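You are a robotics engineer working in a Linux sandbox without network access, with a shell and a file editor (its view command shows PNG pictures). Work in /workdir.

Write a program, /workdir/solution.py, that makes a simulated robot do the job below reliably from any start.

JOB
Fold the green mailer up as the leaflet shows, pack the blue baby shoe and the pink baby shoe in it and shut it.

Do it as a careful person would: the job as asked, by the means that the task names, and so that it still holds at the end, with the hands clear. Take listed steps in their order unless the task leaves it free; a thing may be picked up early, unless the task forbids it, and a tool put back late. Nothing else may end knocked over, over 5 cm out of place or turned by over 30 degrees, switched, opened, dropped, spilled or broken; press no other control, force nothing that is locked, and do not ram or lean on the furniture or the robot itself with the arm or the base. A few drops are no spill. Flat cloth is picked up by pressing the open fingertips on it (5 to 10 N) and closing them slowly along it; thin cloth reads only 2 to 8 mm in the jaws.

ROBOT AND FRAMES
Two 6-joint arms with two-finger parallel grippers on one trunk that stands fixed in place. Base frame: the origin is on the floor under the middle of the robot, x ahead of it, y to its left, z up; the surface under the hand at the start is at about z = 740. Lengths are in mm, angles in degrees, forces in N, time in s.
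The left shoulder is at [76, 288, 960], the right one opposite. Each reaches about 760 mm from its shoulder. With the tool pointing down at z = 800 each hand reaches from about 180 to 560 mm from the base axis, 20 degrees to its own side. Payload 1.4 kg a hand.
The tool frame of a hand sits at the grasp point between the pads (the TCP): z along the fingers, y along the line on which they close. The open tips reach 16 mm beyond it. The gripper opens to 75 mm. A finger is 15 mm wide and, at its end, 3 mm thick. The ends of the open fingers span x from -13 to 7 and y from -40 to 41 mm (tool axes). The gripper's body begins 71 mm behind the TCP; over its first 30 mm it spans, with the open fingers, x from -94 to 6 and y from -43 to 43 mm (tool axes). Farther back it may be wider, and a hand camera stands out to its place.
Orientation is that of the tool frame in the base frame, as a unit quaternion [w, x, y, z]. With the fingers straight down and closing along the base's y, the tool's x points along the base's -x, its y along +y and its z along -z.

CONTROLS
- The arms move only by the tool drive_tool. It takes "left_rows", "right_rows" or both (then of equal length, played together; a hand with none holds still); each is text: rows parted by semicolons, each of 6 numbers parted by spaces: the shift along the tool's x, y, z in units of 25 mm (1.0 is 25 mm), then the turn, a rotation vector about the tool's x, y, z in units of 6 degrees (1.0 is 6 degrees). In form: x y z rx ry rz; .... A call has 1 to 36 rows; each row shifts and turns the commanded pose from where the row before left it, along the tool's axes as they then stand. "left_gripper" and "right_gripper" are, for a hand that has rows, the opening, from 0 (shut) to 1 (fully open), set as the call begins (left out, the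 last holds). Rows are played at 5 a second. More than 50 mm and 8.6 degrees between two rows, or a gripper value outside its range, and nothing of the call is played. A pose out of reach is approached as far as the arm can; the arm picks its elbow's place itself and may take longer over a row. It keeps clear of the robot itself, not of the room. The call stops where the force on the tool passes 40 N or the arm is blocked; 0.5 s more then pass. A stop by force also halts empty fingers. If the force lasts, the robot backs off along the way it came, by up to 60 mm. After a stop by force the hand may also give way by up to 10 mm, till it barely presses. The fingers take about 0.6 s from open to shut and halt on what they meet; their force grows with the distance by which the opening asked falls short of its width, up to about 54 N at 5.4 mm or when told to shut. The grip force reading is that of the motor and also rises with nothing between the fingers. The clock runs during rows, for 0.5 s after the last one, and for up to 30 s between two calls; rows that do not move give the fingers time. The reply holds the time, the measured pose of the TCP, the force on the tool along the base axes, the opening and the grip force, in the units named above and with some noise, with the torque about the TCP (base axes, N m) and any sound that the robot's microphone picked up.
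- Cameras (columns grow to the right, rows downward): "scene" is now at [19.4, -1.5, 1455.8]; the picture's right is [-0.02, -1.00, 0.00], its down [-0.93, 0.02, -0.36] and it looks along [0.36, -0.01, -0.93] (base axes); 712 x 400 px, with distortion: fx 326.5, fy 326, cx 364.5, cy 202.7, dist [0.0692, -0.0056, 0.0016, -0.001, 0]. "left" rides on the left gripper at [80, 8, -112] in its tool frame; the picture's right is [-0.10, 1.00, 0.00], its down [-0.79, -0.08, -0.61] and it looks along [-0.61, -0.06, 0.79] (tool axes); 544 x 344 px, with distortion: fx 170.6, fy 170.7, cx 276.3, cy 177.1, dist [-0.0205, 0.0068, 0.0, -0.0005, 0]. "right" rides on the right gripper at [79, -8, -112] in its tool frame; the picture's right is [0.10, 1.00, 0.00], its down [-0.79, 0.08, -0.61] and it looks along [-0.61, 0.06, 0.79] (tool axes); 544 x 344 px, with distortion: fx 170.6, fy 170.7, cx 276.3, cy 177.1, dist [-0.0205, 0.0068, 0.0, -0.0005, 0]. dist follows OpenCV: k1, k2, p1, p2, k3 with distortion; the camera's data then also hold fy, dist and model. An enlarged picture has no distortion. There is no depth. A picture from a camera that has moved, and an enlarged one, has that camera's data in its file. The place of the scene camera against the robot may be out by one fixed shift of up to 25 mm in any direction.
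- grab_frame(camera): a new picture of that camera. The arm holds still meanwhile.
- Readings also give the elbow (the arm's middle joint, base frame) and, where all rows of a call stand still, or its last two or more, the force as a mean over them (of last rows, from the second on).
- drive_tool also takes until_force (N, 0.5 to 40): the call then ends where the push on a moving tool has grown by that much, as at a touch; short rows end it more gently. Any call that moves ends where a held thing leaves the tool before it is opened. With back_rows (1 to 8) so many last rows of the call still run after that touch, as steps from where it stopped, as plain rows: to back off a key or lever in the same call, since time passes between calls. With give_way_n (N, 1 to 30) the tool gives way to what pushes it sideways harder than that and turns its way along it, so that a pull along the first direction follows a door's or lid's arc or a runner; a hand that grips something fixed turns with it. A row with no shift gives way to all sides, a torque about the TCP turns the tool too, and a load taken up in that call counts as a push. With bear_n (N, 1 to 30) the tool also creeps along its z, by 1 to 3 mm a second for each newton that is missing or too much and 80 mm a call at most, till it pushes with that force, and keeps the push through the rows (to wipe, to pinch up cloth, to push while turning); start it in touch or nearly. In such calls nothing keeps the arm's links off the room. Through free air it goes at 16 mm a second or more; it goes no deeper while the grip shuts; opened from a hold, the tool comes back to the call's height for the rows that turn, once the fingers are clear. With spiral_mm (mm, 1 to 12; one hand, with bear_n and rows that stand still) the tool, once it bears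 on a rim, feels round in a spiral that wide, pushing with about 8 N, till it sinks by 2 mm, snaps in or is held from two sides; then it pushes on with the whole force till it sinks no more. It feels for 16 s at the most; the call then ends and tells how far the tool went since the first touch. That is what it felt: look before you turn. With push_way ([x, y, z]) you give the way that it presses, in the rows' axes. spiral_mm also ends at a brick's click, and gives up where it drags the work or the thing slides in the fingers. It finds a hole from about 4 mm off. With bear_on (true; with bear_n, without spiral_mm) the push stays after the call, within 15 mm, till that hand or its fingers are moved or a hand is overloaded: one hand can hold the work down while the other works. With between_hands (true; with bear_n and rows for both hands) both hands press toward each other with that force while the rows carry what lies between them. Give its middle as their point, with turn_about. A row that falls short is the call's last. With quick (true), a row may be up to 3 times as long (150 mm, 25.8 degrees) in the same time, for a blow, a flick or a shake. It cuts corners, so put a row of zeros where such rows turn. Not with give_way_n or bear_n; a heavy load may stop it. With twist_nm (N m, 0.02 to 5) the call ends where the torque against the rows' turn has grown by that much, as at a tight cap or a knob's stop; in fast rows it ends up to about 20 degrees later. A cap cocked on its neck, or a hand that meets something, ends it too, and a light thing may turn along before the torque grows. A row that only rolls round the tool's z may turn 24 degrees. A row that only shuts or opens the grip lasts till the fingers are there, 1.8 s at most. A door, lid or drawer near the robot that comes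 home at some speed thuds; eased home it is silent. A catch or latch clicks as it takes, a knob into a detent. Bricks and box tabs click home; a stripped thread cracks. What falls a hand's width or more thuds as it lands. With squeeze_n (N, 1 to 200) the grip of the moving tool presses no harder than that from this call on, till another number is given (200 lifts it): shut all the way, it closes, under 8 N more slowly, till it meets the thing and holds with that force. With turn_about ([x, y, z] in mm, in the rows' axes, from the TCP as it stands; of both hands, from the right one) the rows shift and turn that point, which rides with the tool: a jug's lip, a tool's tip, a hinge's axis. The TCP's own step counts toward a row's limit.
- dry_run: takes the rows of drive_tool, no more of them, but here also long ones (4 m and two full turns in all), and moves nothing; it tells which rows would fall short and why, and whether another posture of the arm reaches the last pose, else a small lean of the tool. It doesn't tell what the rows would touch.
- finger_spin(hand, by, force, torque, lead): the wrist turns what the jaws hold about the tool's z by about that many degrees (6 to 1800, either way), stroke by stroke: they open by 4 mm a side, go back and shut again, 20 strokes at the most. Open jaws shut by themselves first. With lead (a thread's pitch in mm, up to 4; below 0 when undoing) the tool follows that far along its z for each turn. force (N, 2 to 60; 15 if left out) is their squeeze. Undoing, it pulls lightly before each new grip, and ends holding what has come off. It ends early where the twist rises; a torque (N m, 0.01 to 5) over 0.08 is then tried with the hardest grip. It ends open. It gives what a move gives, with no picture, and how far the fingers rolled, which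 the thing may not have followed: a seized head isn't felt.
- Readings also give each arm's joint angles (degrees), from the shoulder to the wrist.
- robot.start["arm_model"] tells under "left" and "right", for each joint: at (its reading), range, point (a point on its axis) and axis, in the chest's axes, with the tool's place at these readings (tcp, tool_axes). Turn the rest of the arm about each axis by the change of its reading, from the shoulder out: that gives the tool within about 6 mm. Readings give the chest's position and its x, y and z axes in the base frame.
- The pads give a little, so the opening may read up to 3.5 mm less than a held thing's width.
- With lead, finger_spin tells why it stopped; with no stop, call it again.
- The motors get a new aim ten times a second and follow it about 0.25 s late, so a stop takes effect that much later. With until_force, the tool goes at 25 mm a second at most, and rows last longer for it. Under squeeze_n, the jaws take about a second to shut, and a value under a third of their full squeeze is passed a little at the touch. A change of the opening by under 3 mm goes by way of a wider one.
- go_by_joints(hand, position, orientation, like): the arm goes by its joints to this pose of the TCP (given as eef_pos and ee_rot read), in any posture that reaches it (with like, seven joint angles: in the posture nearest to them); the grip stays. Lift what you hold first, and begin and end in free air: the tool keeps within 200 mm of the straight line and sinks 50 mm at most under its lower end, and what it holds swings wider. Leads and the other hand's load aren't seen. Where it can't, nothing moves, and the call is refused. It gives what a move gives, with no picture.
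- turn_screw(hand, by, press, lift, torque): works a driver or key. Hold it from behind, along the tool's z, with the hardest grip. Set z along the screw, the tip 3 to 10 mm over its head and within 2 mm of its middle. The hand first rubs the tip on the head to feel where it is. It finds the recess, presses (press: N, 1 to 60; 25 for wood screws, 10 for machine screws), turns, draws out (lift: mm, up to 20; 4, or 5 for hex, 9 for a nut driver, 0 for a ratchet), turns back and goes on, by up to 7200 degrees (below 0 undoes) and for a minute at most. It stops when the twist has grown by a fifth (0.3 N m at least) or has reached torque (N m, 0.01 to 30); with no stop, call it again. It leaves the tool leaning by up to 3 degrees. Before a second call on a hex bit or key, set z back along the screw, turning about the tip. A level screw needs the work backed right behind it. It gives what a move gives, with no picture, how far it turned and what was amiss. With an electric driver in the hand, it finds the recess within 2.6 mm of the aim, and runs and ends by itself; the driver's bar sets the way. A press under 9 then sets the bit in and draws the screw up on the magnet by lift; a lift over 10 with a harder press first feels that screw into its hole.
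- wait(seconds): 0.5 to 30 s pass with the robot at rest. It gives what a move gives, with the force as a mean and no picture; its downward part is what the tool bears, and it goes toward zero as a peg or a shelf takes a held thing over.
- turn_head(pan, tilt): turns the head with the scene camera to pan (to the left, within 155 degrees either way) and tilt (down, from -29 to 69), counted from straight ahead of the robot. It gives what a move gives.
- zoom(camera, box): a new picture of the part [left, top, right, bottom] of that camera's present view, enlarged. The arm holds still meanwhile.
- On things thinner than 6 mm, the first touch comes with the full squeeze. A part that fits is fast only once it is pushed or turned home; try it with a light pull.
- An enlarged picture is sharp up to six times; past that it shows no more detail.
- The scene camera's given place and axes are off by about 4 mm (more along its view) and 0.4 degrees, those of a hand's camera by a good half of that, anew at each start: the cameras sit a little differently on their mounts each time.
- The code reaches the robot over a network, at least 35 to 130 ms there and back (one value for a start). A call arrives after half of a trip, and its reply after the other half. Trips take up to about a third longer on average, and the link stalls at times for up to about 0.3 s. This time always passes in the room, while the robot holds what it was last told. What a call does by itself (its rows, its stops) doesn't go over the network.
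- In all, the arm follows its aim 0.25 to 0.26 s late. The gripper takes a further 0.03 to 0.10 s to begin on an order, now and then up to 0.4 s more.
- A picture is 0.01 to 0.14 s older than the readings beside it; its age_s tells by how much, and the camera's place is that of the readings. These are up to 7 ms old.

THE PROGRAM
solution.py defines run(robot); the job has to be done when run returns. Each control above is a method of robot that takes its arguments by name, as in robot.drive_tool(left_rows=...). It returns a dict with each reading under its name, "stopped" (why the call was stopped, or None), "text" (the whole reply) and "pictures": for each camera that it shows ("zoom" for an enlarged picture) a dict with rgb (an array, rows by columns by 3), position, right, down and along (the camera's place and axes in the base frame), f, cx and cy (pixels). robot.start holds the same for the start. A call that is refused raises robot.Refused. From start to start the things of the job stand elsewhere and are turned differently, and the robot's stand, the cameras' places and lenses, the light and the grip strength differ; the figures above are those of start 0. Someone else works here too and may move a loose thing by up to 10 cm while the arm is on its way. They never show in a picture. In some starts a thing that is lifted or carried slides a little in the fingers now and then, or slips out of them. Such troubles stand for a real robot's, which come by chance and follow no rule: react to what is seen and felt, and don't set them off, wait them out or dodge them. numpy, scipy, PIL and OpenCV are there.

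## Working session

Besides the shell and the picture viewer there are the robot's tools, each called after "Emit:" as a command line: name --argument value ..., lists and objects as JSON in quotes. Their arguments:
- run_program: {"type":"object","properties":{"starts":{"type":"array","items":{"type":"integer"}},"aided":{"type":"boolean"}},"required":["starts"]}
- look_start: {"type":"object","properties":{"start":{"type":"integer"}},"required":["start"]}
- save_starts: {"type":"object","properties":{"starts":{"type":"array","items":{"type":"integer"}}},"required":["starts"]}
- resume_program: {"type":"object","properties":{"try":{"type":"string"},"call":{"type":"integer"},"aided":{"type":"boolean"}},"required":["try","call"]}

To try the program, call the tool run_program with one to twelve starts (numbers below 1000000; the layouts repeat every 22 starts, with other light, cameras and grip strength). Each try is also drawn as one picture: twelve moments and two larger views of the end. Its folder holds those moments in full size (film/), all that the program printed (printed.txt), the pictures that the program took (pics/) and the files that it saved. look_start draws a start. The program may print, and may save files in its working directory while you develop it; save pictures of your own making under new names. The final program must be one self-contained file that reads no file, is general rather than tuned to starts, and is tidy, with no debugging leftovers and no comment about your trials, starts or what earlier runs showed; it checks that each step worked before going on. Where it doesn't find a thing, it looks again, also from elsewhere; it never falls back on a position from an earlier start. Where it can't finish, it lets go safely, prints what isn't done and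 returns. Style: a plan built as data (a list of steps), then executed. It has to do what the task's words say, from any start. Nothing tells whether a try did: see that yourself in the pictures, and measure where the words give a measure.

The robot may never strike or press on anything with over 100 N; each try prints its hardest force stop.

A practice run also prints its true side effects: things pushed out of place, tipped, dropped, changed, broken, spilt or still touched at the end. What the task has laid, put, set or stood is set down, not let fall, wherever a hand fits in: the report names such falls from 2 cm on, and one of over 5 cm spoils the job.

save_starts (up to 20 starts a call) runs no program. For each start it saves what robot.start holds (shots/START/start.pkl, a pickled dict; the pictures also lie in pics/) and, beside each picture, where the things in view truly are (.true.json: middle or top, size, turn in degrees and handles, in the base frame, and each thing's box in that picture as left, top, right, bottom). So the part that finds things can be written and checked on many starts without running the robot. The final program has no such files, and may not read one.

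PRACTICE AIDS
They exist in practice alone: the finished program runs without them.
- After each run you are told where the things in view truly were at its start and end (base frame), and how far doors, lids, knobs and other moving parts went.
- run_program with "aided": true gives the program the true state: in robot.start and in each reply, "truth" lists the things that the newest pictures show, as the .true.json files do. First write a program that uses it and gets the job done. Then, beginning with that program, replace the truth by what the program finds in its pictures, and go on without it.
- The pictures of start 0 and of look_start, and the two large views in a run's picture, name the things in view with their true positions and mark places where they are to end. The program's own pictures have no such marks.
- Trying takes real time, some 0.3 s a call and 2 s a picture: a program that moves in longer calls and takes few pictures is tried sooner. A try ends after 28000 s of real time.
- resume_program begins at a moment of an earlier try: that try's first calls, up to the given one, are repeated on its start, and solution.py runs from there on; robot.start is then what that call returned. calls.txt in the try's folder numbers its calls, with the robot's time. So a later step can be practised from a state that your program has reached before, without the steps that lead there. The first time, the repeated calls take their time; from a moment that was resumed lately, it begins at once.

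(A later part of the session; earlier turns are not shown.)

```bash
cd /workdir/dev; cat p7.py
```

```text
# ---------------------------------------------------------------- the plan

# work: what one hand does; hold: how the other hand holds the mailer meanwhile; least and most: the angles that creases
# have once the step is done; watch: the creases that may move in it, each with the span that it may move in; enough: the
# share of those angles with which the work can go on.
Step = namedtuple("Step", "name hand work hold least watch most enough", defaults=(None, {}, None, {}, 0.9))

WALLS = {"back": (20, 105), "front": (10, 105), "lid": (-10, 25), "left wing": (-25, 100)}
UPRIGHT_LID = {"lid": (-10, 15), "tuck": (-5, 80)}
ANY_LID = {"lid": (-6, 98), "tuck": (30, 100), "left wing": (50, 110), "right wing": (50, 110)}
NEAR_SIDE, CLAMP, BACK_UP = (Job.pin, ON_NEAR_SIDE), (Job.clamp,), (Job.back_up,)
TUCK_STEP = Step("fold the tuck", "right", (Job.fold_tuck,), BACK_UP, {"tuck": 30}, UPRIGHT_LID)


def ears(side):
    return {f"{side} front ear": (-20, 110), f"{side} back ear": (-20, 110)}


def edge_stage(crease, hand, flap, pin, least):
    return [Step(f"lift the edge of the {crease} flap", hand, (Job.pry, flap), (Job.pin, pin), {crease: least}, {crease: (0, 50)})]


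def wall_stage(wall, work):
    watch = {**WALLS, f"left {wall} ear": (-20, 5), f"right {wall} ear": (-20, 5)}
    return [Step(f"fold the {wall} wall up", "left", (work,), NEAR_SIDE, {wall: 70}, watch)]


def upright_steps(side, hold, least):
    return [Step("stand the back wall upright", "left", (Job.right_back,), NEAR_SIDE, {"back": least}, WALLS, enough=0.75),
            Step("stand the front wall upright", side, (Job.right_front,), hold, {"front": least}, WALLS, enough=0.75)]


def ear_stage(side):
    watch = {**WALLS, **ears(side)}
    turns = [Step(f"fold the {side} {ear.wall} ear in", side, (Job.turn_ear, ear), NEAR_SIDE,
                  {f"{side} {ear.wall} ear": 80}, watch) for ear in (BACK_EAR, FRONT_EAR)]
    return [step for work in turns for step in (*upright_steps(side, NEAR_SIDE, 80), work)]


def side_step(side, hold):
    return Step(f"fold the {side} wall over the ears until it clicks", side, (Job.roll_side,), hold,
                {f"{side} outer": 78, f"{side} top": 78}, {**WALLS, f"{side} outer": (0, 100), f"{side} inner": (0, 130)})


def wing_step(side, least):
    return Step(f"fold the {side} wing", side, (Job.fold_wing,), CLAMP, {f"{side} wing": least},
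                {**UPRIGHT_LID, f"{side} wing": (-25, 110)})


# Each stage is a list of steps. Steps that are done already are passed over; a stage that fails is begun again.
PLAN = [
    [Step("find the mailer", None, (Job.survey,))],
    [Step("learn the right arm's errors", "right", (Job.calibrate,))],
    [Step("learn the left arm's errors", "left", (Job.calibrate,))],
    [Step("find the shoes and a place to work", None, (Job.plan_room,)),
     Step("set aside the shoes that are in the way", None, (Job.clear_way,)),
     Step("slide the mailer to that place", None, (Job.slide_blank,))],
] + [[Step("keep the mailer in its place", None, (Job.centre,)), *stage] for stage in (
    edge_stage("right inner", "right", INNER_EDGE, ON_FAR_SIDE, 10),
    edge_stage("left inner", "left", INNER_EDGE, ON_FAR_SIDE, 10),
    edge_stage("left wing", "left", WING_EDGE, ON_LID, 9),
    edge_stage("front", "left", FRONT_EDGE, ON_BASE_REAR, 20),
    [Step("lift the back wall", "left", (Job.lift_back,), (Job.pin, ON_BASE), {"back": 25}, {**WALLS, "back": (0, 70)})],
    wall_stage("back", Job.fold_back),
    wall_stage("front", Job.fold_front),
    ear_stage("left"),
    ear_stage("right"),
    [*upright_steps("left", NEAR_SIDE, 84), side_step("right", (Job.pin, IN_BOX))],
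    [Step("lay the left wing back", "left", (Job.lay_wing,), CLAMP, {}, WALLS, {"left wing": 6}),
     side_step("left", CLAMP)],
    [Step("pack the blue shoe", None, (Job.pack, "blue"))],
    [Step("pack the pink shoe", None, (Job.pack, "pink"))],
    2 * [wing_step("left", 86)],
    2 * [wing_step("right", 86)],
    [TUCK_STEP],
)] + [
    [Step("raise the lid", "right", (Job.raise_lid,), (Job.pin, ON_RIDGE), {}, ANY_LID, {"lid": 16}, 0.6),
     wing_step("left", 65), wing_step("right", 65), TUCK_STEP,
     Step("square the wings", None, (Job.square_wings,)),
     Step("shut the lid with its tuck inside", "right", (Job.shut_lid,), BACK_UP, {"lid": 78}, ANY_LID)],
    [Step("press the lid home", "right", (Job.press_lid,), None, {"lid": 88}, ANY_LID, enough=0.95)],
]
ATTEMPTS = 5


def is_done(job, step, share=1.0):
    folds = job.mailer.folds
    return (all(folds[crease] >= share * least for crease, least in step.least.items())
            and all(folds[crease] * share <= most for crease, most in step.most.items()))


def carry_out(job, step):
    arm = step.hand and getattr(job.hands, step.hand)
    if step.watch:
        job.withdraw(arm)
        job.take_hold(job.hands.other(arm), step.hold)
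    step.work[0](job, arm, *step.work[1:])
    if step.watch:
        job.withdraw(arm)
        job.look(step.watch)
    if not is_done(job, step, step.enough):
        raise FellShort("it measures " + ", ".join(f"{crease} {job.mailer.folds[crease]:.0f} degrees"
                                                   for crease in {**step.least, **step.most}))


def run_stage(job, stage):
    def needless(step):
        return step.watch and is_done(job, step)

    for _ in range(ATTEMPTS):
        try:
            for step in stage:
                if not (needless(step) or needless(stage[-1])):
                    carry_out(job, step)
            return True
        except Failed as trouble:
            print(f"Trouble in the step '{step.name}': {trouble}.")
            if not isinstance(trouble, FellShort):
                job.recover(step.watch)
    return False


def run(robot):
    job = Job(robot)
    for number, stage in enumerate(PLAN):
        if not run_stage(job, stage):
            print("Not done: " + "; ".join(later[-1].name for later in PLAN[number:]) + ".")
            break
    job.clear_hands()
```

```bash
cd /workdir/dev; sed -n 1,187p p6.py
```

```text
# ---------------------------------------------------------------- the work
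# Paths are given as for the right hand; the left hand does them mirrored.

def ray(out, deg):
    return cos(deg) * out + sin(deg) * Z


def leaning(outward, toward_robot):
    """Tool axes of a hand that leans to its own side and toward the robot, its jaws closing along u."""
    return turn(V, outward) @ turn(U, toward_robot) @ tool(0, 180, -90)


def forking(toward_robot):
    """Tool axes of a hand that leans toward the robot, its jaws closing in the plane in which the lid swings."""
    return turn(U, toward_robot) @ turn(V, 21) @ tool(0, 90, 0)


def finger(axes, opening, side):
    """The tip of the open finger that stands on a given side."""
    return SHUT_TIP + (opening / 2 + 1) * np.sign(axes[:, 1] @ side) * V


def astride(angle, opening=FULL_OPENING):
    """The pose in which the inner of the open fingers holds a side's inner part at an angle over its upright wall."""
    axes = leaning(np.interp(angle, (180, 207), (16, 0)), 38)
    pushing = vec(85, 22, 74) + np.interp(angle, (100, 180, 230), (53, 58, 55)) * ray(U, angle)
    pushing += np.interp(angle, (180, 230), (4, 2)) * ray(U, angle - 90)
    return Way(pushing + opening / 2 * axes[:, 1] * np.sign(axes[0, 1]), axes)


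def on_panel(panel, u, v, off, folds):
    """The point that lies `off` before the inner face of a panel at its point u, v."""
    rot, shift = Mailer(0, 0, 0, folds).placements[panel]
    return rot @ vec(u, v, CARD / 2 + off) + shift - TABLE_Z * Z


BESIDE = Way(vec(230, -20, 125), tool(35, 180, -90))
BESIDE_WING = Way(vec(195, 30, 125), tool(55, 165, -35))
BLANK_VIEWS = [Way(vec(*at), axes) for at, axes in (
    ((120, 0, 150), tool(0, 0, -90)), ((150, -20, 130), tool(35, 180, -90)), ((140, -30, 130), tool(58, 165, -100)),
    ((50, 70, 150), tool(22, 110, -90)), ((90, -10, 140), leaning(10, 33)), ((60, 0, 170), tool(15, 150, -150)),
    ((120, -80, 170), tool(6, -90, -50)), ((120, 0, 150), tool(10, 90, 0)), ((90, -10, 180), forking(40)))]

Pin = namedtuple("Pin", "at axes newtons brace above")
ON_FAR_SIDE = Pin((-110, 0, 0), tool(40, 180, -90), 24, (-2, 0, 0), 60)
ON_LID = Pin((0, 185, 0), tool(38, 125, -80), 24, (-2, 0, 0), 90)
ON_BASE_REAR = Pin((-48, 50, 0), tool(45, 190, -60), 27, (0, -6, 0), 70)
ON_BASE = Pin((50, -20, 0), tool(38, 160, -20), 20, (0, 0, 0), 60)
ON_NEAR_SIDE = Pin((148, 0, 0), tool(32, 180, -90), 26, (0, 0, 0), 60)
ON_RIDGE = Pin((83, -50, 73), tool(52, 180, -90), 10, (0, 0, 0), 45)
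IN_BOX = Pin((14, -12, 0), leaning(15, 22), 18, (0, 0, 0), 115)

Flap = namedtuple("Flap", "edge out length axes top push pace")
INNER_EDGE = Flap(vec(236.8, 0, 0), U, 73, tool(9, 180, -90), 60, 8, 8)
WING_EDGE = Flap(vec(139.5, 203, 0), U, 62.5, turn(V, 7) @ turn(Z, -8) @ tool(26, 90, -90), 55, 8, 8)
FRONT_EDGE = Flap(vec(62, -136, 0), -V, 72.3, tool(7, 90, 0), 70, 15, 15)

# ahead: how many degrees before the ear the swing begins; lead: the way in to that point; each row of swing: the ear's angle,
# how far from its crease and how high it is pushed, the angle that its wall gives way to, and the stance of the tool.
Ear = namedtuple("Ear", "wall out ahead lead swing")
BACK_EAR = Ear("back", V, 33, vec((59, 32, 46), (30, 16, 23)),
               vec((0, 36, 16, 87, 55, 155, -115), (50, 36, 16, 87, 55, 172, -98), (95, 36, 16, 86, 55, 148, -114),
                   (125, 36, 16, 75, 55, 136, -126), (150, 36, 16, 68, 55, 114, -112)))
FRONT_EAR = Ear("front", -V, 5, vec((65, 0, 45), (37, -27, 10), (0, -27, 0)),
                vec((-10, 44, 15, 87, 55, 190, -85), (45, 44, 15, 87, 55, 178, -92), (90, 43, 15, 87, 55, 160, -106),
                    (125, 43, 14, 85, 55, 158, -110), (150, 43, 14, 83, 55, 168, -110)))

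SHOE_GRIP_HEIGHT = 18
# For each shoe's place in the box: the pose of the hand above it and the one in it.
SLOTS = [[Way(vec(0, v, z), turn(V, 8) @ turn(U, toward_robot) @ tool(0, 0, 0)) for v, z, toward_robot in slot]
         for slot in (((5, 110, 13), (22, 38, 12)), ((-23, 110, 5), (-23, 38, -3)))]


class Job:
    """What the robot knows, and the things that it can do."""

    def __init__(self, robot):
        self.robot = robot
        self.hands, self.eyes = Hands(robot), Eyes(robot)
        self.holds = {}  # how each hand holds the mailer, if it does
        self.shoes, self.packed, self.filled = {}, set(), 0
        self.mailer = self.room = self.route = None
        self.place = Mailer(*HOME, -90)  # where the mailer is folded

    def look(self, doubts=None):
        self.mailer = self.hands.frame = measure(self.eyes.mailer_view(self.mailer), self.mailer, doubts or {})

    # ------------------------------------------------------------ coming and going

    def park(self, *arms):
        aims = {}
        for arm in arms or self.hands.both:
            if arm in self.holds:
                self.withdraw(arm)
            arm.work_with(SHUT_TIP)
            arm.bias = np.zeros(3)
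            rest = Way(vec(270, -440 * arm.side, TABLE_Z + 210), tool(0, 0, 180))
            rise = max(TABLE_Z + 160 - arm.aim.at[2], 0) * (Z + 0.5 * (rest.at - arm.aim.at) * [1, 1, 0] / 250)
            aims[arm] = [arm.aim, Way(arm.aim.at + rise, arm.aim.axes), rest]
        self.hands.follow(aims, pace=40)
        for arm in aims:
            self.hands.renew(arm)

    def let_go(self, arm):
        """Lets go, and returns the point above the walls that the hand can draw out to."""
        hands = self.hands
        self.holds.pop(arm, None)
        if arm.aim.force.any():
            hands.move(arm, hands.aimed(arm) + 2 * Z)
        arm.work_with(SHUT_TIP)
        at = hands.aimed(arm)
        back = Z if arm.squeezing else hands.own(arm, arm.aim.at - arm.aim.axes[:, 2]) - at
        if arm.squeezing:
            hands.grip(arm, min(arm.opening + 22, FULL_OPENING))
        return at + np.clip((115 - at[2]) / max(back[2], 0.1), 0, 150) * back

    def withdraw(self, arm):
        """Takes a hand to wait beside the mailer."""
        hands = self.hands
        out, beside = hands.to_base(arm, self.let_go(arm), arm.aim.axes), hands.to_base(arm, BESIDE, None, self.place)
        if np.linalg.norm(out.at - beside.at) > 15:
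            arm.bias = np.zeros(3)
            hands.follow({arm: [arm.aim, out, beside]})
            hands.renew(arm)

    def take_hold(self, arm, hold):
        if hold is None or hold is NEAR_SIDE and self.mailer.folds[f"{arm.name} outer"] > 12:
            self.withdraw(arm)
        elif self.holds.get(arm) is not hold:
            self.withdraw(arm)
            self.holds[arm] = hold
            hold[0](self, arm, *hold[1:])
            self.look()

    def clear_hands(self):
        """Sets down what a hand carries, lets go of the mailer and parks both arms."""
        for arm in sorted(self.hands.both, key=self.holds.__contains__):
            with suppress(Failed):
                if arm.load and arm.opening > 20:
                    at = self.hands.aimed(arm)
                    self.hands.move(arm, vec(*at[:2], 115), vec(max(at[0], 200), at[1], 115))
                    self.set_down(arm, TABLE_Z)
            arm.load = None
            with suppress(Failed):
                self.hands.travel(arm, self.let_go(arm))
            with suppress(Failed):
                self.park(arm)

    def recover(self, doubts):
        self.clear_hands()
        with suppress(Failed):
            if doubts or self.mailer and any(self.mailer.folds.values()):
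                self.look(doubts)
            else:
                self.mailer = self.eyes.find_blank()

    def pin(self, arm, pin):
        """Pins the card to the table with the shut fingertips, braced against a push that is to come."""
        at = vec(*pin.at)
        self.hands.travel(arm, Way(at + pin.above * Z, pin.axes), at + 16 * Z, opening=0)
        self.hands.press({arm: at + CARD * Z}, pin.newtons, vec(*pin.brace))

    def clamp(self, arm):
        """Takes the finished side wall between the fingers."""
        hands, at = self.hands, vec(84.6, -12, 47)
        hands.travel(arm, Way(vec(170, -10, 115), leaning(0, 45)), at + 50 * Z, opening=34)
        hands.settle(arm, within=1.5, tries=2)
        hands.move(arm, at, pace=15, rest=1)
        hands.settle(arm, within=1.5, tries=2)
        hands.grip(arm, 0, 7, newtons=20)
        hands.move(arm, Way(at, None, -14 * Z), rest=1)

    def back_up(self, arm):
        """Lays the shut fingers behind the back wall, so that the box cannot slide away from the robot."""
        def behind(gap, u=-12):
            return on_panel("back", u, 88, -8.3 - gap, self.mailer.folds)

        steep, flat = (turn(Z, skew) @ turn(U, self.mailer.folds["back"] - 90) @ tool(lean, 180, -90)
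                       for skew, lean in ((-4, 52), (2, 62)))
        self.hands.travel(arm, vec(180, 50, 115), Way(behind(26, 110) + 30 * Z, steep), Way(behind(13), flat), opening=0)
        self.hands.settle(arm, within=1.5, tries=2)
        self.hands.move(arm, behind(0), pace=5, rest=1)

    # ------------------------------------------------------------ getting ready
```

```bash
cd /workdir/dev; sed -n 405,465p p6.py; echo ......; sed -n 596,711p p6.py
```

```text
        self.hands.move(arm, *map(swing, steps(first, -10, 10)), Way(swing(-25), None, 3 * V), pace=10, rest=15)
        self.hands.move(arm, swing(20), vec(170, 0, 140))

    def raise_side(self, arm):
        """Raises a side and swings its inner part over the ears, opening the jaws around it."""
        def rise(angle):
            at = vec(87.6, 22, 0) + np.interp(angle, (4, 24), (143, radius)) * ray(U, angle)
            return Way(at, leaning(25 - angle / 9, 38), -2 * max(0, 1 - angle / 60) * ray(U, angle))

        hands, radius = self.hands, np.interp(self.mailer.folds[f"{arm.name} inner"], (13, 19), (127, 118))
        hands.travel(arm, Way(vec(260, 22, 110), leaning(25, 38)), vec(255, 22, 25), opening=0)
        floor = hands.touch(arm, vec(252, 22, 0)) + 3
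        hands.move(arm, vec(252, 22, floor), vec(232, 22, floor), *map(rise, steps(5, 85, 6)), astride(100, 0), pace=12, rest=1)
        for angle, opening in ((120, 36), (145, 75)):
            hands.move(arm, astride(angle, opening), opening=opening, pace=8)
        hands.move(arm, *map(astride, steps(150, 180, 10)), pace=8, rest=1)

    def gather_side(self, arm):
        """Takes a side that has sprung half open between the jaws again."""
        over = astride(180)
        self.hands.travel(arm, Way(over.at + vec(70, 0, 55), over.axes), opening=FULL_OPENING)
        self.hands.move(arm, *[over.at + vec(u, 0, z) for u, z in ((52, 25), (45, 0), (20, 0), (0, 0))], pace=8, rest=1)

    def roll_side(self, arm):
        """Rolls the inner part of a side down between the jaws and presses it home."""
        hands, helper, folds = self.hands, self.hands.other(arm), self.mailer.folds
        (self.gather_side if folds[f"{arm.name} top"] + folds[f"{arm.name} inner"] > 75 else self.raise_side)(arm)
        if np.linalg.norm(arm.lag()) > 15:
            hands.travel(arm, hands.where(arm) + 10 * Z, hands.where(arm) + 75 * Z, pace=10)
            raise Failed(f"the {arm.name} wall is not between the fingers")
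        if self.holds[helper][0] is Job.pin:
            self.withdraw(helper)
            self.holds[helper] = NEAR_SIDE
            self.pin(helper, ON_NEAR_SIDE)
        hands.move(arm, *map(astride, steps(180, 205, 10)), pace=8, rest=1)
        for angle, opening in ((207, 60), (222, 45), (240, 38)):
            hands.grip(arm, opening, 3)
            hands.move(arm, astride(angle, opening), pace=4, rest=1)
        if not any(self.seat(arm, squeeze) for squeeze in (5, 7, 9)):
            hands.grip(arm, FULL_OPENING)
            hands.move(arm, *map(astride, (205, 180)), astride(180).at + vec(45, 0, 50), pace=10)
            raise Failed(f"the {arm.name} inner wall does not click home")
        parts = "outer", "top", "inner", "front ear", "back ear"
        self.mailer = self.mailer.changed(folds={f"{arm.name} {part}": 90 for part in parts})

    def seat(self, arm, squeeze):
        """Pinches the double wall and presses on its ridge with the gripper's body; tells whether the tabs clicked."""
        hands = self.hands
        hands.grip(arm, 0, 6)
        hands.grip(arm, 0, 4, squeeze)
        if not 6 < arm.opening < 11:
            return False
        across, height, hands.heard = hands.where(arm)[0], 22, ""
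        while "click" not in hands.heard and np.linalg.norm(arm.force) < 35 and height > -12:
            height -= 4 if arm.force[2] < 12 else 2
            hands.move(arm, vec(across, 23, height), pace=4, rest=1)
        hands.move(arm, vec(across, 23, 16), pace=4)
        return "click" in hands.heard

    # ------------------------------------------------------------ the shoes

......
        self.look()

    # ------------------------------------------------------------ the lid

    def behind_wing(self, angle, push=0, **folds):
        """The pose of a shut hand that lies behind a wing at an angle."""
        def point(off):
            return on_panel("right wing", 117, 179, off, {**self.mailer.folds, **folds, "right wing": angle})
        at = point(-5 - 8 * np.clip(1 - angle / 50, 0, 1))
        return Way(at, tool(65, 165, -15), push * np.clip(angle / 15, 0, 1) * (point(1) - point(0)))

    def fold_wing(self, arm):
        """Folds a wing onto the lid, following the lid as that gives way, first forward and then back."""
        def swing(angle, push=3.5):
            phases = 0, 25, 70, 110, 150
            return self.behind_wing(angle, push, back=np.interp(angle, phases, (back, forward, forward, 85, 85)),
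                                    lid=np.interp(angle, phases, (lid, 4, 3, -2, -8)))

        hands, (back, lid, wing) = self.hands, (self.mailer.folds[name] for name in ("back", "lid", f"{arm.name} wing"))
        first, forward = min(wing, 0) - 15, 89.5 if wing < 45 else 85
        start = swing(first)
        hands.travel(arm, BESIDE_WING, Way(start.at + vec(55, 8, 15), start.axes), start, opening=0)
        hands.move(arm, *map(swing, steps(first, 165, 10)), pace=10, rest=1)
        hands.wait(10)
        hands.move(arm, *[swing(angle, 0) for angle in steps(160, 75, 10)], pace=8)
        hands.move(arm, vec(150, 10, 125))
        self.mailer = self.mailer.changed(folds={f"{arm.name} wing": 90})

    def square_wings(self, _):
        """Nudges both wings in, since a wing that stands out lands on the side wall."""
        hands = self.hands
        for arm in hands.both:
            self.withdraw(arm)
        hands.move_together({arm: [BESIDE_WING, self.behind_wing(30)] for arm in hands.both}, dict.fromkeys(hands.both, 0))
        hands.move_together({arm: map(self.behind_wing, steps(40, 108, 12)) for arm in hands.both}, pace=8, rest=3)
        hands.move_together({arm: [self.behind_wing(90), self.behind_wing(70)] for arm in hands.both}, pace=6)
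        hands.move_together({arm: [vec(150, 10, 125), BESIDE] for arm in hands.both})
        self.look(UPRIGHT_LID)

    def fold_tuck(self, arm):
        """Takes the tuck between the fingers and rolls it forward; it has to stay springy to hold the lid."""
        def roll(angle, lean, depth=12):
            at = on_panel("tuck", 15, 259 + depth, 0, {**self.mailer.folds, "tuck": angle})
            return Way(at, forking(lean), 1.5 * min(1, angle / 30) * V)

        hands, start = self.hands, roll(0, 25, 30)
        hands.travel(arm, Way(vec(150, -20, 230), start.axes), start.at - 65 * start.axes[:, 2], opening=60)
        hands.settle(arm, within=2, tries=2)
        hands.move(arm, start, pace=12)
        hands.move(arm, roll(10, 30, 14), opening=26, pace=8)
        hands.grip(arm, 14)
        hands.move(arm, *[roll(angle, angle + 10) for angle in steps(20, 76, 8)], roll(91, 86), pace=8, rest=1)
        hands.grip(arm, 5)
        hands.wait(10)
        hands.grip(arm, FULL_OPENING)
        away = roll(60, 65, 25)
        hands.move(arm, Way(away.at, away.axes), away.at + 70 * ray(-V, 35), vec(150, -50, 250))
        self.withdraw(hands.other(arm))
        self.mailer = self.mailer.changed(folds={"tuck": 46})

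    def shut_lid(self, arm):
        """Forks the corner of lid and tuck, swings it down, steers the tuck behind the front wall and presses the lid."""
        def point(panel, v, off, lid, tuck=0):
            return on_panel(panel, 0, v, off, {"back": back, "lid": lid + 90 - back, "tuck": tuck})

        def on_tuck(lid, tuck, off=-2, push=3):
            toward_hinge = point("lid", 0, 0, lid) - point("lid", 1, 0, lid)
            return Way(point("tuck", 301, off, lid, tuck), forking(np.interp(lid, (8, 45), (35, 8))), push * toward_hinge)

        def move(path, backing, pace=5):
            hands.move_together({arm: path, helper: [Way(hands.aimed(helper), None, -backing * V)]}, pace=pace, rest=1)

        hands, helper = self.hands, self.hands.other(arm)
        back, lid, tuck = (self.mailer.folds[name] for name in ("back", "lid", "tuck"))
        lid += back - 90
        arm.work_with(finger(forking(30), 64, -V))
        above = on_tuck(lid, tuck, -25, 0)
        hands.travel(arm, Way(vec(120, -40, 270), forking(35)), above, opening=64)
        hands.settle(arm, within=2, tries=2)
        move([on_tuck(lid, tuck, push=0), on_tuck(lid + 3, tuck + 15), on_tuck(lid + 8, 90)], 0)
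        for lid, tuck in (19, 93), (29, 98), (37, 106), (45, 114), (53, 119), (60, 119), (68, 115):
            arm.make_up_lag(0.6)
            move([on_tuck(lid, tuck)], 2 + (lid > 40))
            if lid < 62 and (arm.force[2] > 12 or (hands.where(arm) - hands.aimed(arm))[1] > 17):
                hands.travel(arm, vec(0, -45, 250), vec(120, -40, 270), pace=10)
                self.mailer = self.mailer.changed(folds={"left wing": 60, "right wing": 60})
                raise FellShort("the lid sticks")
        hands.grip(arm, FULL_OPENING, 4)
        arm.work_with(finger(forking(30), FULL_OPENING, V))
        for lid, lean in (77, 5), (86, -3), (96, -12):
            if arm.force[2] < 12:
                move([Way(point("lid", 198, -3, lid), forking(lean), -4 * Z)], 1, pace=4)
        hands.wait(10)
        hands.move(helper, hands.aimed(helper) + 15 * V)
        hands.move(arm, hands.aimed(arm) + 10 * Z, vec(0, 10, 150), Way(vec(0, 10, 200), forking(10)), vec(150, 0, 200), pace=12)
        self.withdraw(helper)
        self.mailer = self.mailer.changed(folds={"lid": 180 - back, "tuck": 88})

    def raise_lid(self, arm):
        """Lifts a lid that hangs half shut by its tuck, and holds it back until it stays up."""
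        def swing(lid, tuck):
            return Way(on_panel("tuck", 54, 288, 19, {**folds, "lid": lid, "tuck": tuck}), tool(72, 168, -100))

        hands, folds = self.hands, self.mailer.folds
        start, end = swing(folds["lid"] + 2, folds["tuck"]), swing(20, folds["tuck"] - 10)
        hands.travel(arm, Way(start.at + 110 * U, start.axes), start, opening=0, pace=15)
        hands.move(arm, *[swing(lid, folds["tuck"] - 20) for lid in steps(folds["lid"], -22, 6)], pace=12, rest=1)
        hands.wait(10)
        hands.move(arm, swing(0, folds["tuck"] - 15), end, end.at + 110 * U, pace=12)

    def press_lid(self, arm):
        at = vec(0, -25, 75)
        self.hands.travel(arm, Way(at + vec(100, 0, 70), leaning(20, 10)), at + 60 * Z, opening=0)
        self.hands.move(arm, Way(at, None, -5 * Z), pace=6, rest=1)
        self.hands.wait(10)
        self.hands.move(arm, at + 60 * Z, pace=10)
```

```bash
cd /workdir/dev; sed -n 95,292p p2.py
```

```text
        self.errors, self.true_chain = errors, self.chain.amended(errors)
        tcp, axes = self.true_chain.forward(self.told_angles)[:2]
        self.aim = Way(tcp + axes @ self.tip, axes)

    def offset(self, at):
        """How far from a point the hand is found when its readings put it there."""
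        return self.true_chain.forward(self.chain.inverse(at, tool(0, 0, 180), self.chain.zero)[0])[0] - at

    def margin(self, at, axes):
        """How many degrees the joints stay inside their limits with the shut fingertips at a pose."""
        return self.true_chain.inverse(at - axes @ SHUT_TIP, axes, self.chain.zero)[1]

    def lag(self):
        return self.aim.at - self.actual()[0]

    def make_up_lag(self, share):
        self.bias = np.clip(self.bias + share * self.lag(), -15, 15)

    def work_with(self, tip):
        """Makes another point of the hand the one that paths move."""
        tip = self.tool_mirror @ tip
        self.aim = self.aim._replace(at=self.aim.at + self.aim.axes @ (tip - self.tip))
        self.tip = tip

    def posture(self, at, axes):
        """The joint angles for a pose. Where the arm would be at full stretch, the tool leans to spare it that."""
        pivot = unit(np.cross(axes[:, 2], at - self.true_chain.points[1]))
        for lean in range(0, 25, 2):
            leaned = turn(pivot, lean) @ axes
            q, margin = self.true_chain.inverse(at - leaned @ self.tip, leaned, self.told_angles)
            if margin >= 0 and q[2] > 18:
                return q
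        raise Failed(f"the {self.name} hand cannot reach {np.round(at)}")

    def row_to(self, way):
        """The row that takes the hand to a way point (base frame), allowing for the arm's errors and its give."""
        at = way.at + self.bias
        q = self.posture(at, way.axes)
        _, _, points, axes = self.true_chain.forward(q)
        torques = np.cross(axes, at - points) @ way.force / 1000
        goal, goal_axes = self.chain.forward(q + np.degrees(torques / JOINT_STIFFNESS))[:2]
        at, axes = self.told
        self.told, self.told_angles = (goal, goal_axes), q
        return np.r_[axes.T @ (goal - at) / 25, np.degrees(rotvec(axes.T @ goal_axes)) / 6]


def tip_corner(arm):
    """How far the fingertip's lowest corner lies under its middle."""
    return np.abs(arm.aim.axes[2]) @ [6, 3, 0]


class Hands:
    """Moves the two arms along paths given in the mailer frame."""

    def __init__(self, robot):
        self.robot = robot
        self.left, self.right = Arm(robot.start, "left"), Arm(robot.start, "right")
        self.both = self.left, self.right
        self.frame = Mailer(390, 0, -90)
        self.heard = ""

    def other(self, arm):
        return self.left if arm is self.right else self.right

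    def to_base(self, arm, way, axes, frame=None):
        way, frame = way if isinstance(way, Way) else Way(way), frame or self.frame
        rot = frame.axes @ arm.mirror
        axes = axes if way.axes is None else rot @ way.axes @ arm.tool_mirror
        return Way(frame.origin + rot @ np.asarray(way.at, float), axes, rot @ np.asarray(way.force, float))

    def own(self, arm, point):
        return arm.mirror @ self.frame.axes.T @ (point - self.frame.origin)

    def where(self, arm):
        return self.own(arm, arm.actual()[0])

    def aimed(self, arm):
        return self.own(arm, arm.aim.at)

    def felt(self, arm):
        return arm.mirror @ self.frame.axes.T @ arm.force

    def move(self, arm, *path, opening=None, **how):
        self.move_together({arm: path}, {} if opening is None else {arm: opening}, **how)

    def move_together(self, paths, openings=None, **how):
        aims = {}
        for arm, path in paths.items():
            aims[arm] = [arm.aim]
            for way in path:
                aims[arm].append(self.to_base(arm, way, aims[arm][-1].axes))
        self.follow(aims, openings, **how)

    def follow(self, aims, openings=None, pace=30, rest=0, **extra):
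        """Plays way points (base frame) at so many mm a row, all arms in step, then `rest` still rows."""
        ways = {arm: [] for arm in aims}
        for k in range(1, max(map(len, aims.values()))):
            legs = {arm: (aim[min(k, len(aim)) - 1], aim[min(k, len(aim) - 1)]) for arm, aim in aims.items()}
            count = 1 + int(max(max(np.linalg.norm(b.at - a.at) / pace, np.linalg.norm(b.force - a.force) / 3,
                                    np.degrees(np.linalg.norm(rotvec(a.axes.T @ b.axes))) / 7) for a, b in legs.values()))
            for arm, (a, b) in legs.items():
                swing = rotvec(a.axes.T @ b.axes)
                ways[arm] += [Way(a.at + t * (b.at - a.at), a.axes @ rotmat(t * swing), a.force + t * (b.force - a.force))
                              for t in np.arange(1, count + 1) / count]
        before = {arm: (arm.told, arm.told_angles) for arm in aims}
        try:
            rows = {arm: [arm.row_to(way) for way in ways[arm]] + [np.zeros(6)] * rest for arm in aims}
        except Failed:
            for arm in aims:
                arm.told, arm.told_angles = before[arm]
            raise
        for arm in aims:
            arm.aim = aims[arm][-1]
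        extra.update({arm.name + "_gripper": width / FULL_OPENING for arm, width in (openings or {}).items()})
        for k in range(0, max(map(len, rows.values())), 36):
            biases = {arm: arm.bias for arm in aims}
            try:
                self.drive({arm: part[k:k + 36] for arm, part in rows.items()}, extra)
            except Slipped as slip:
                if any(arm.load for arm in aims):
                    raise
                left = {arm: ways[arm][min(k + slip.row, len(ways[arm])) - 1:] for arm in aims}
                for arm in aims:
                    arm.bias = biases[arm]
                return self.follow({arm: [arm.aim._replace(force=left[arm][0].force)] + left[arm] for arm in aims},
                                   None, pace + 0.1, rest, **extra)

    def drive(self, rows, extra):
        texts = {arm.name + "_rows": ";".join(" ".join(f"{x:.4f}" for x in row) for row in part)
                 for arm, part in rows.items()}
        reply = self.robot.drive_tool(**texts, **extra)
        self.take(reply)
        short = [line for line in reply["text"].splitlines() if "out of reach" in line]
        if reply["stopped"] or short:
            for arm in rows:
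                arm.start_over()
            why = reply["stopped"] or short[0]
            if "left the tool" in why:
                row = re.search(r"row (\d+)", why)
                raise Slipped(int(row[1]) if row else 36)
            raise Failed(f"a move was cut short ({why})")

    def grip(self, arm, opening, rows=5, newtons=200):
        arm.squeezing = newtons < 200
        self.follow({arm: [arm.aim] * 2}, {arm: opening}, rest=rows - 1, squeeze_n=newtons)

    def wait(self, seconds):
        self.take(self.robot.wait(seconds=seconds))

    def take(self, reply):
        for arm in self.both:
            arm.read(reply)
        self.heard += "".join(line for line in reply["text"].splitlines() if "sound" in line or "heard" in line)

    def renew(self, arm):
        """Gives the arm its pose outright, since rows count from a commanded pose that stops and loads can shift."""
        at, axes = arm.told
        with suppress(self.robot.Refused):
            self.take(self.robot.go_by_joints(hand=arm.name, position=at.tolist(), like=np.insert(arm.angles, 2, 0).tolist(),
                                              orientation=np.roll(Rotation.from_matrix(axes).as_quat(), 1).tolist()))

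    def settle(self, *arms, within=0.8, tries=3):
        """Works off what the joints' friction leaves between the aim and the hand."""
        for _ in range(tries):
            if max(np.abs(arm.lag()).max() for arm in arms) < within:
                break
            for arm in arms:
                arm.make_up_lag(0.9)
            self.follow({arm: [arm.aim] * 2 for arm in arms}, rest=1)

    def travel(self, arm, *path, **how):
        """A move through free air, which needs none of the last pose's corrections."""
        arm.bias = np.zeros(3)
        self.move(arm, *path, **how)

    def touch(self, arm, at):
        """Sets the hand down near a point; returns the height at which it just touches, or 0 beyond the table."""
        at = at + tip_corner(arm) * Z
        self.move(arm, at + 8 * Z, pace=15, rest=2)
        self.settle(arm, within=1.2, tries=2)
        for height in (2, -2, -6, -10, -14):
            self.move(arm, at + height * Z, pace=4, rest=2)
            if arm.force[2] > 3.5:
                return self.where(arm)[2] + (arm.force[2] - 2) / 7.5
        return 0

    def press(self, points, newtons, brace=(0, 0, 0)):
        """Bears down with shut fingertips on a point for each arm, and sideways with the force `brace`."""
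        points = {arm: at + tip_corner(arm) * Z for arm, at in points.items()}
        self.move_together({arm: [at - Z] for arm, at in points.items()}, pace=3, rest=1)
        asked = dict.fromkeys(points, 0)
        for _ in range(4):
            for arm in points:
                asked[arm] += min(0.6 * (newtons - arm.force[2]), 10)
            self.move_together({arm: [Way(at - Z, None, brace - asked[arm] * Z)] for arm, at in points.items()},
                               pace=3, rest=1)
            if min(arm.force[2] for arm in points) > 0.85 * newtons:
                return
```

```bash
cd /workdir/dev; cat ll.py; ls -d ../runs/09* ../runs/089* 2>/dev/null | head -40; for d in ../runs/091* ../runs/092_start82; do ./ll.py $d; done
```

```text
#!/usr/bin/env python3
import re,sys,numpy as np
def rows(run):
    tr={int(l.split()[0]):l for l in open(f'/workdir/runs/{run}/trace.txt')}
    for l in open(f'/workdir/runs/{run}/lid.txt'):
        g=lambda k:float((re.findall(k+r'=(-?\d+)',l)+['nan'])[0])
        b=[np.array(s.replace(',',' ').split(),float) for s in re.findall(r'\[([^\]]*)\]',l)]; n=int(l.split()[0])
        r=tr[n-1].split('|')[2]; aim=np.array(re.findall(r'\[([^\]]*)\]',r)[0].split(),float)
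        yield dict(n=n,b=g('bac'),L=g('lid'),T=g('tuc'),wl=g('Lwin'),wr=g('Rwin'),at=b[0],e=b[1],F=b[2],aim=aim,w=int(re.findall(r' w(\d+)',r)[0]))
def geo(b,L,T):
    d=lambda a:np.array([np.cos(np.radians(a)),np.sin(np.radians(a))])
    h=np.array([63.7,1.3])+72.3*d(b); c=h+123*d(b+L); return h,c,c+66*d(b+L+T),d(b+L+T),d(b+L+T-90)
if __name__=='__main__':
    for a in sys.argv[1:]:
        run,*rg=a.split(':'); print('==',run); R=list(rows(run)); R=R[int(rg[0]):int(rg[1])] if rg else R; x0=R[0]['at'][0]
        for r in R:
            h,c,t,al,no=geo(r['b'],r['L'],r['T']); p=(r['aim']+r['e'])[1:]-[r['at'][0]-x0,0]
            print('%d b%.0f L%.0f T%.0f w%.0f/%.0f dx%.0f tip(%.0f,%.0f) aim(%.0f,%.0f) e(%.0f,%.0f) Fz%.0f d%.0f off%.0f'%(r['n'],r['b'],r['L'],r['T'],r['wl'],r['wr'],r['at'][0]-x0,*t,*r['aim'][1:],*r['e'][1:],r['F'][2],(p-c)@al,(p-c)@no))
../runs/089_start44
../runs/089_start45
../runs/089_start46
../runs/089_start47
../runs/089_start48
../runs/089_start49
../runs/089_start52
../runs/089_start53
../runs/089_start57
../runs/089_start58
../runs/089_start60
../runs/089_start64
../runs/090_start52
../runs/091_start52
../runs/092_start50
../runs/092_start51
../runs/092_start54
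../runs/092_start55
../runs/092_start59
../runs/092_start61
../runs/092_start62
../runs/092_start63
../runs/092_start65
../runs/092_start75
../runs/092_start78
../runs/092_start82
== ../runs/091_start52
606 b84 L0 T46 w88/88 dx0 tip(42,246) aim(69,244) e(4,3) Fz-2 d47 off24
610 b84 L11 T84 w88/88 dx0 tip(-5,197) aim(19,196) e(-1,-0) Fz3 d43 off-1
612 b86 L16 T87 w88/88 dx0 tip(-22,183) aim(-11,176) e(10,7) Fz4 d46 off-4
614 b86 L29 T93 w88/88 dx0 tip(-42,154) aim(-26,157) e(2,1) Fz1 d48 off-4
616 b86 L38 T100 w88/88 dx0 tip(-48,130) aim(-33,139) e(-2,-1) Fz2 d50 off-3
618 b87 L36 T112 w88/88 dx0 tip(-37,123) aim(-36,122) e(2,1) Fz2 d63 off-3
620 b87 L43 T117 w88/88 dx0 tip(-37,107) aim(-38,106) e(3,4) Fz4 d62 off-1
622 b87 L53 T123 w88/88 dx0 tip(-35,87) aim(-41,93) e(5,0) Fz4 d60 off1
624 b87 L62 T121 w89/89 dx0 tip(-38,71) aim(-45,82) e(5,3) Fz6 d53 off2
627 b91 L68 T106 w89/89 dx-5 tip(-58,52) aim(9,90) e(3,-1) Fz2 d22 off-71
629 b91 L80 T97 w89/89 dx-6 tip(-61,27) aim(7,81) e(0,-2) Fz3 d12 off-73
631 b91 L91 T88 w89/89 dx-6 tip(-60,3) aim(6,70) e(-0,-1) Fz7 d0 off-72
634 b91 L91 T88 w89/89 dx-6 tip(-60,3) aim(6,70) e(-1,-1) Fz7 d0 off-72
636 b91 L91 T88 w89/89 dx-6 tip(-60,3) aim(0,200) e(-10,-4) Fz1 d-127 off-56
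== ../runs/092_start82
631 b84 L-3 T51 w90/nan dx0 tip(46,244) aim(52,238) e(1,4) Fz-0 d60 off3
635 b84 L0 T44 w89/94 dx0 tip(43,248) aim(19,194) e(-3,-9) Fz1 d34 off-60
637 b84 L4 T51 w89/94 dx-1 tip(26,239) aim(-9,176) e(10,8) Fz1 d47 off-58
639 b87 L12 T50 w89/94 dx-1 tip(-8,229) aim(-24,157) e(16,9) Fz5 d32 off-53
641 b88 L4 T48 w89/94 dx-1 tip(11,239) aim(-30,139) e(35,20) Fz18 d19 off-64
643 b88 L2 Tnan w89/94 dx-26 tip(nan,nan) aim(-40,270) e(0,-1) Fz2 dnan offnan
702 b84 L0 T47 w94/nan dx-16 tip(41,245) aim(56,240) e(0,4) Fz-2 d44 off23
706 b84 L13 T86 wnan/95 dx-16 tip(-10,192) aim(19,197) e(2,-3) Fz3 d19 off-0
708 b88 L20 T90 w94/95 dx-16 tip(-35,170) aim(-14,176) e(8,2) Fz1 d21 off-6
710 b88 L33 T88 w94/95 dx-16 tip(-55,147) aim(-28,158) e(1,2) Fz3 d22 off-10
712 b88 L42 T92 w94/95 dx-13 tip(-62,124) aim(-35,140) e(-2,1) Fz1 d26 off-13
714 b88 L41 T107 w93/95 dx-12 tip(-48,114) aim(-38,122) e(1,-0) Fz3 d47 off-15
716 b88 L48 T111 w93/95 dx-12 tip(-48,98) aim(-40,106) e(2,3) Fz4 d47 off-16
718 b88 L56 T115 w93/95 dx-12 tip(-46,81) aim(-43,93) e(4,3) Fz6 d47 off-16
721 b88 L74 T109 w93/95 dx-12 tip(-50,46) aim(-48,78) e(2,1) Fz5 d33 off-16
724 b88 L82 T95 w93/95 dx-24 tip(-61,29) aim(6,90) e(0,-6) Fz1 d3 off-86
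726 b88 L88 T91 w93/95 dx-25 tip(-60,16) aim(4,81) e(-1,-4) Fz2 d1 off-85
728 b88 L94 T86 w93/95 dx-25 tip(-59,3) aim(4,70) e(-1,0) Fz12 d-4 off-85
731 b88 L94 T86 w93/95 dx-25 tip(-59,3) aim(4,70) e(-1,-0) Fz12 d-4 off-84
733 b88 L94 Tnan w93/95 dx-25 tip(nan,nan) aim(-0,200) e(-9,-6) Fz1 dnan offnan
```

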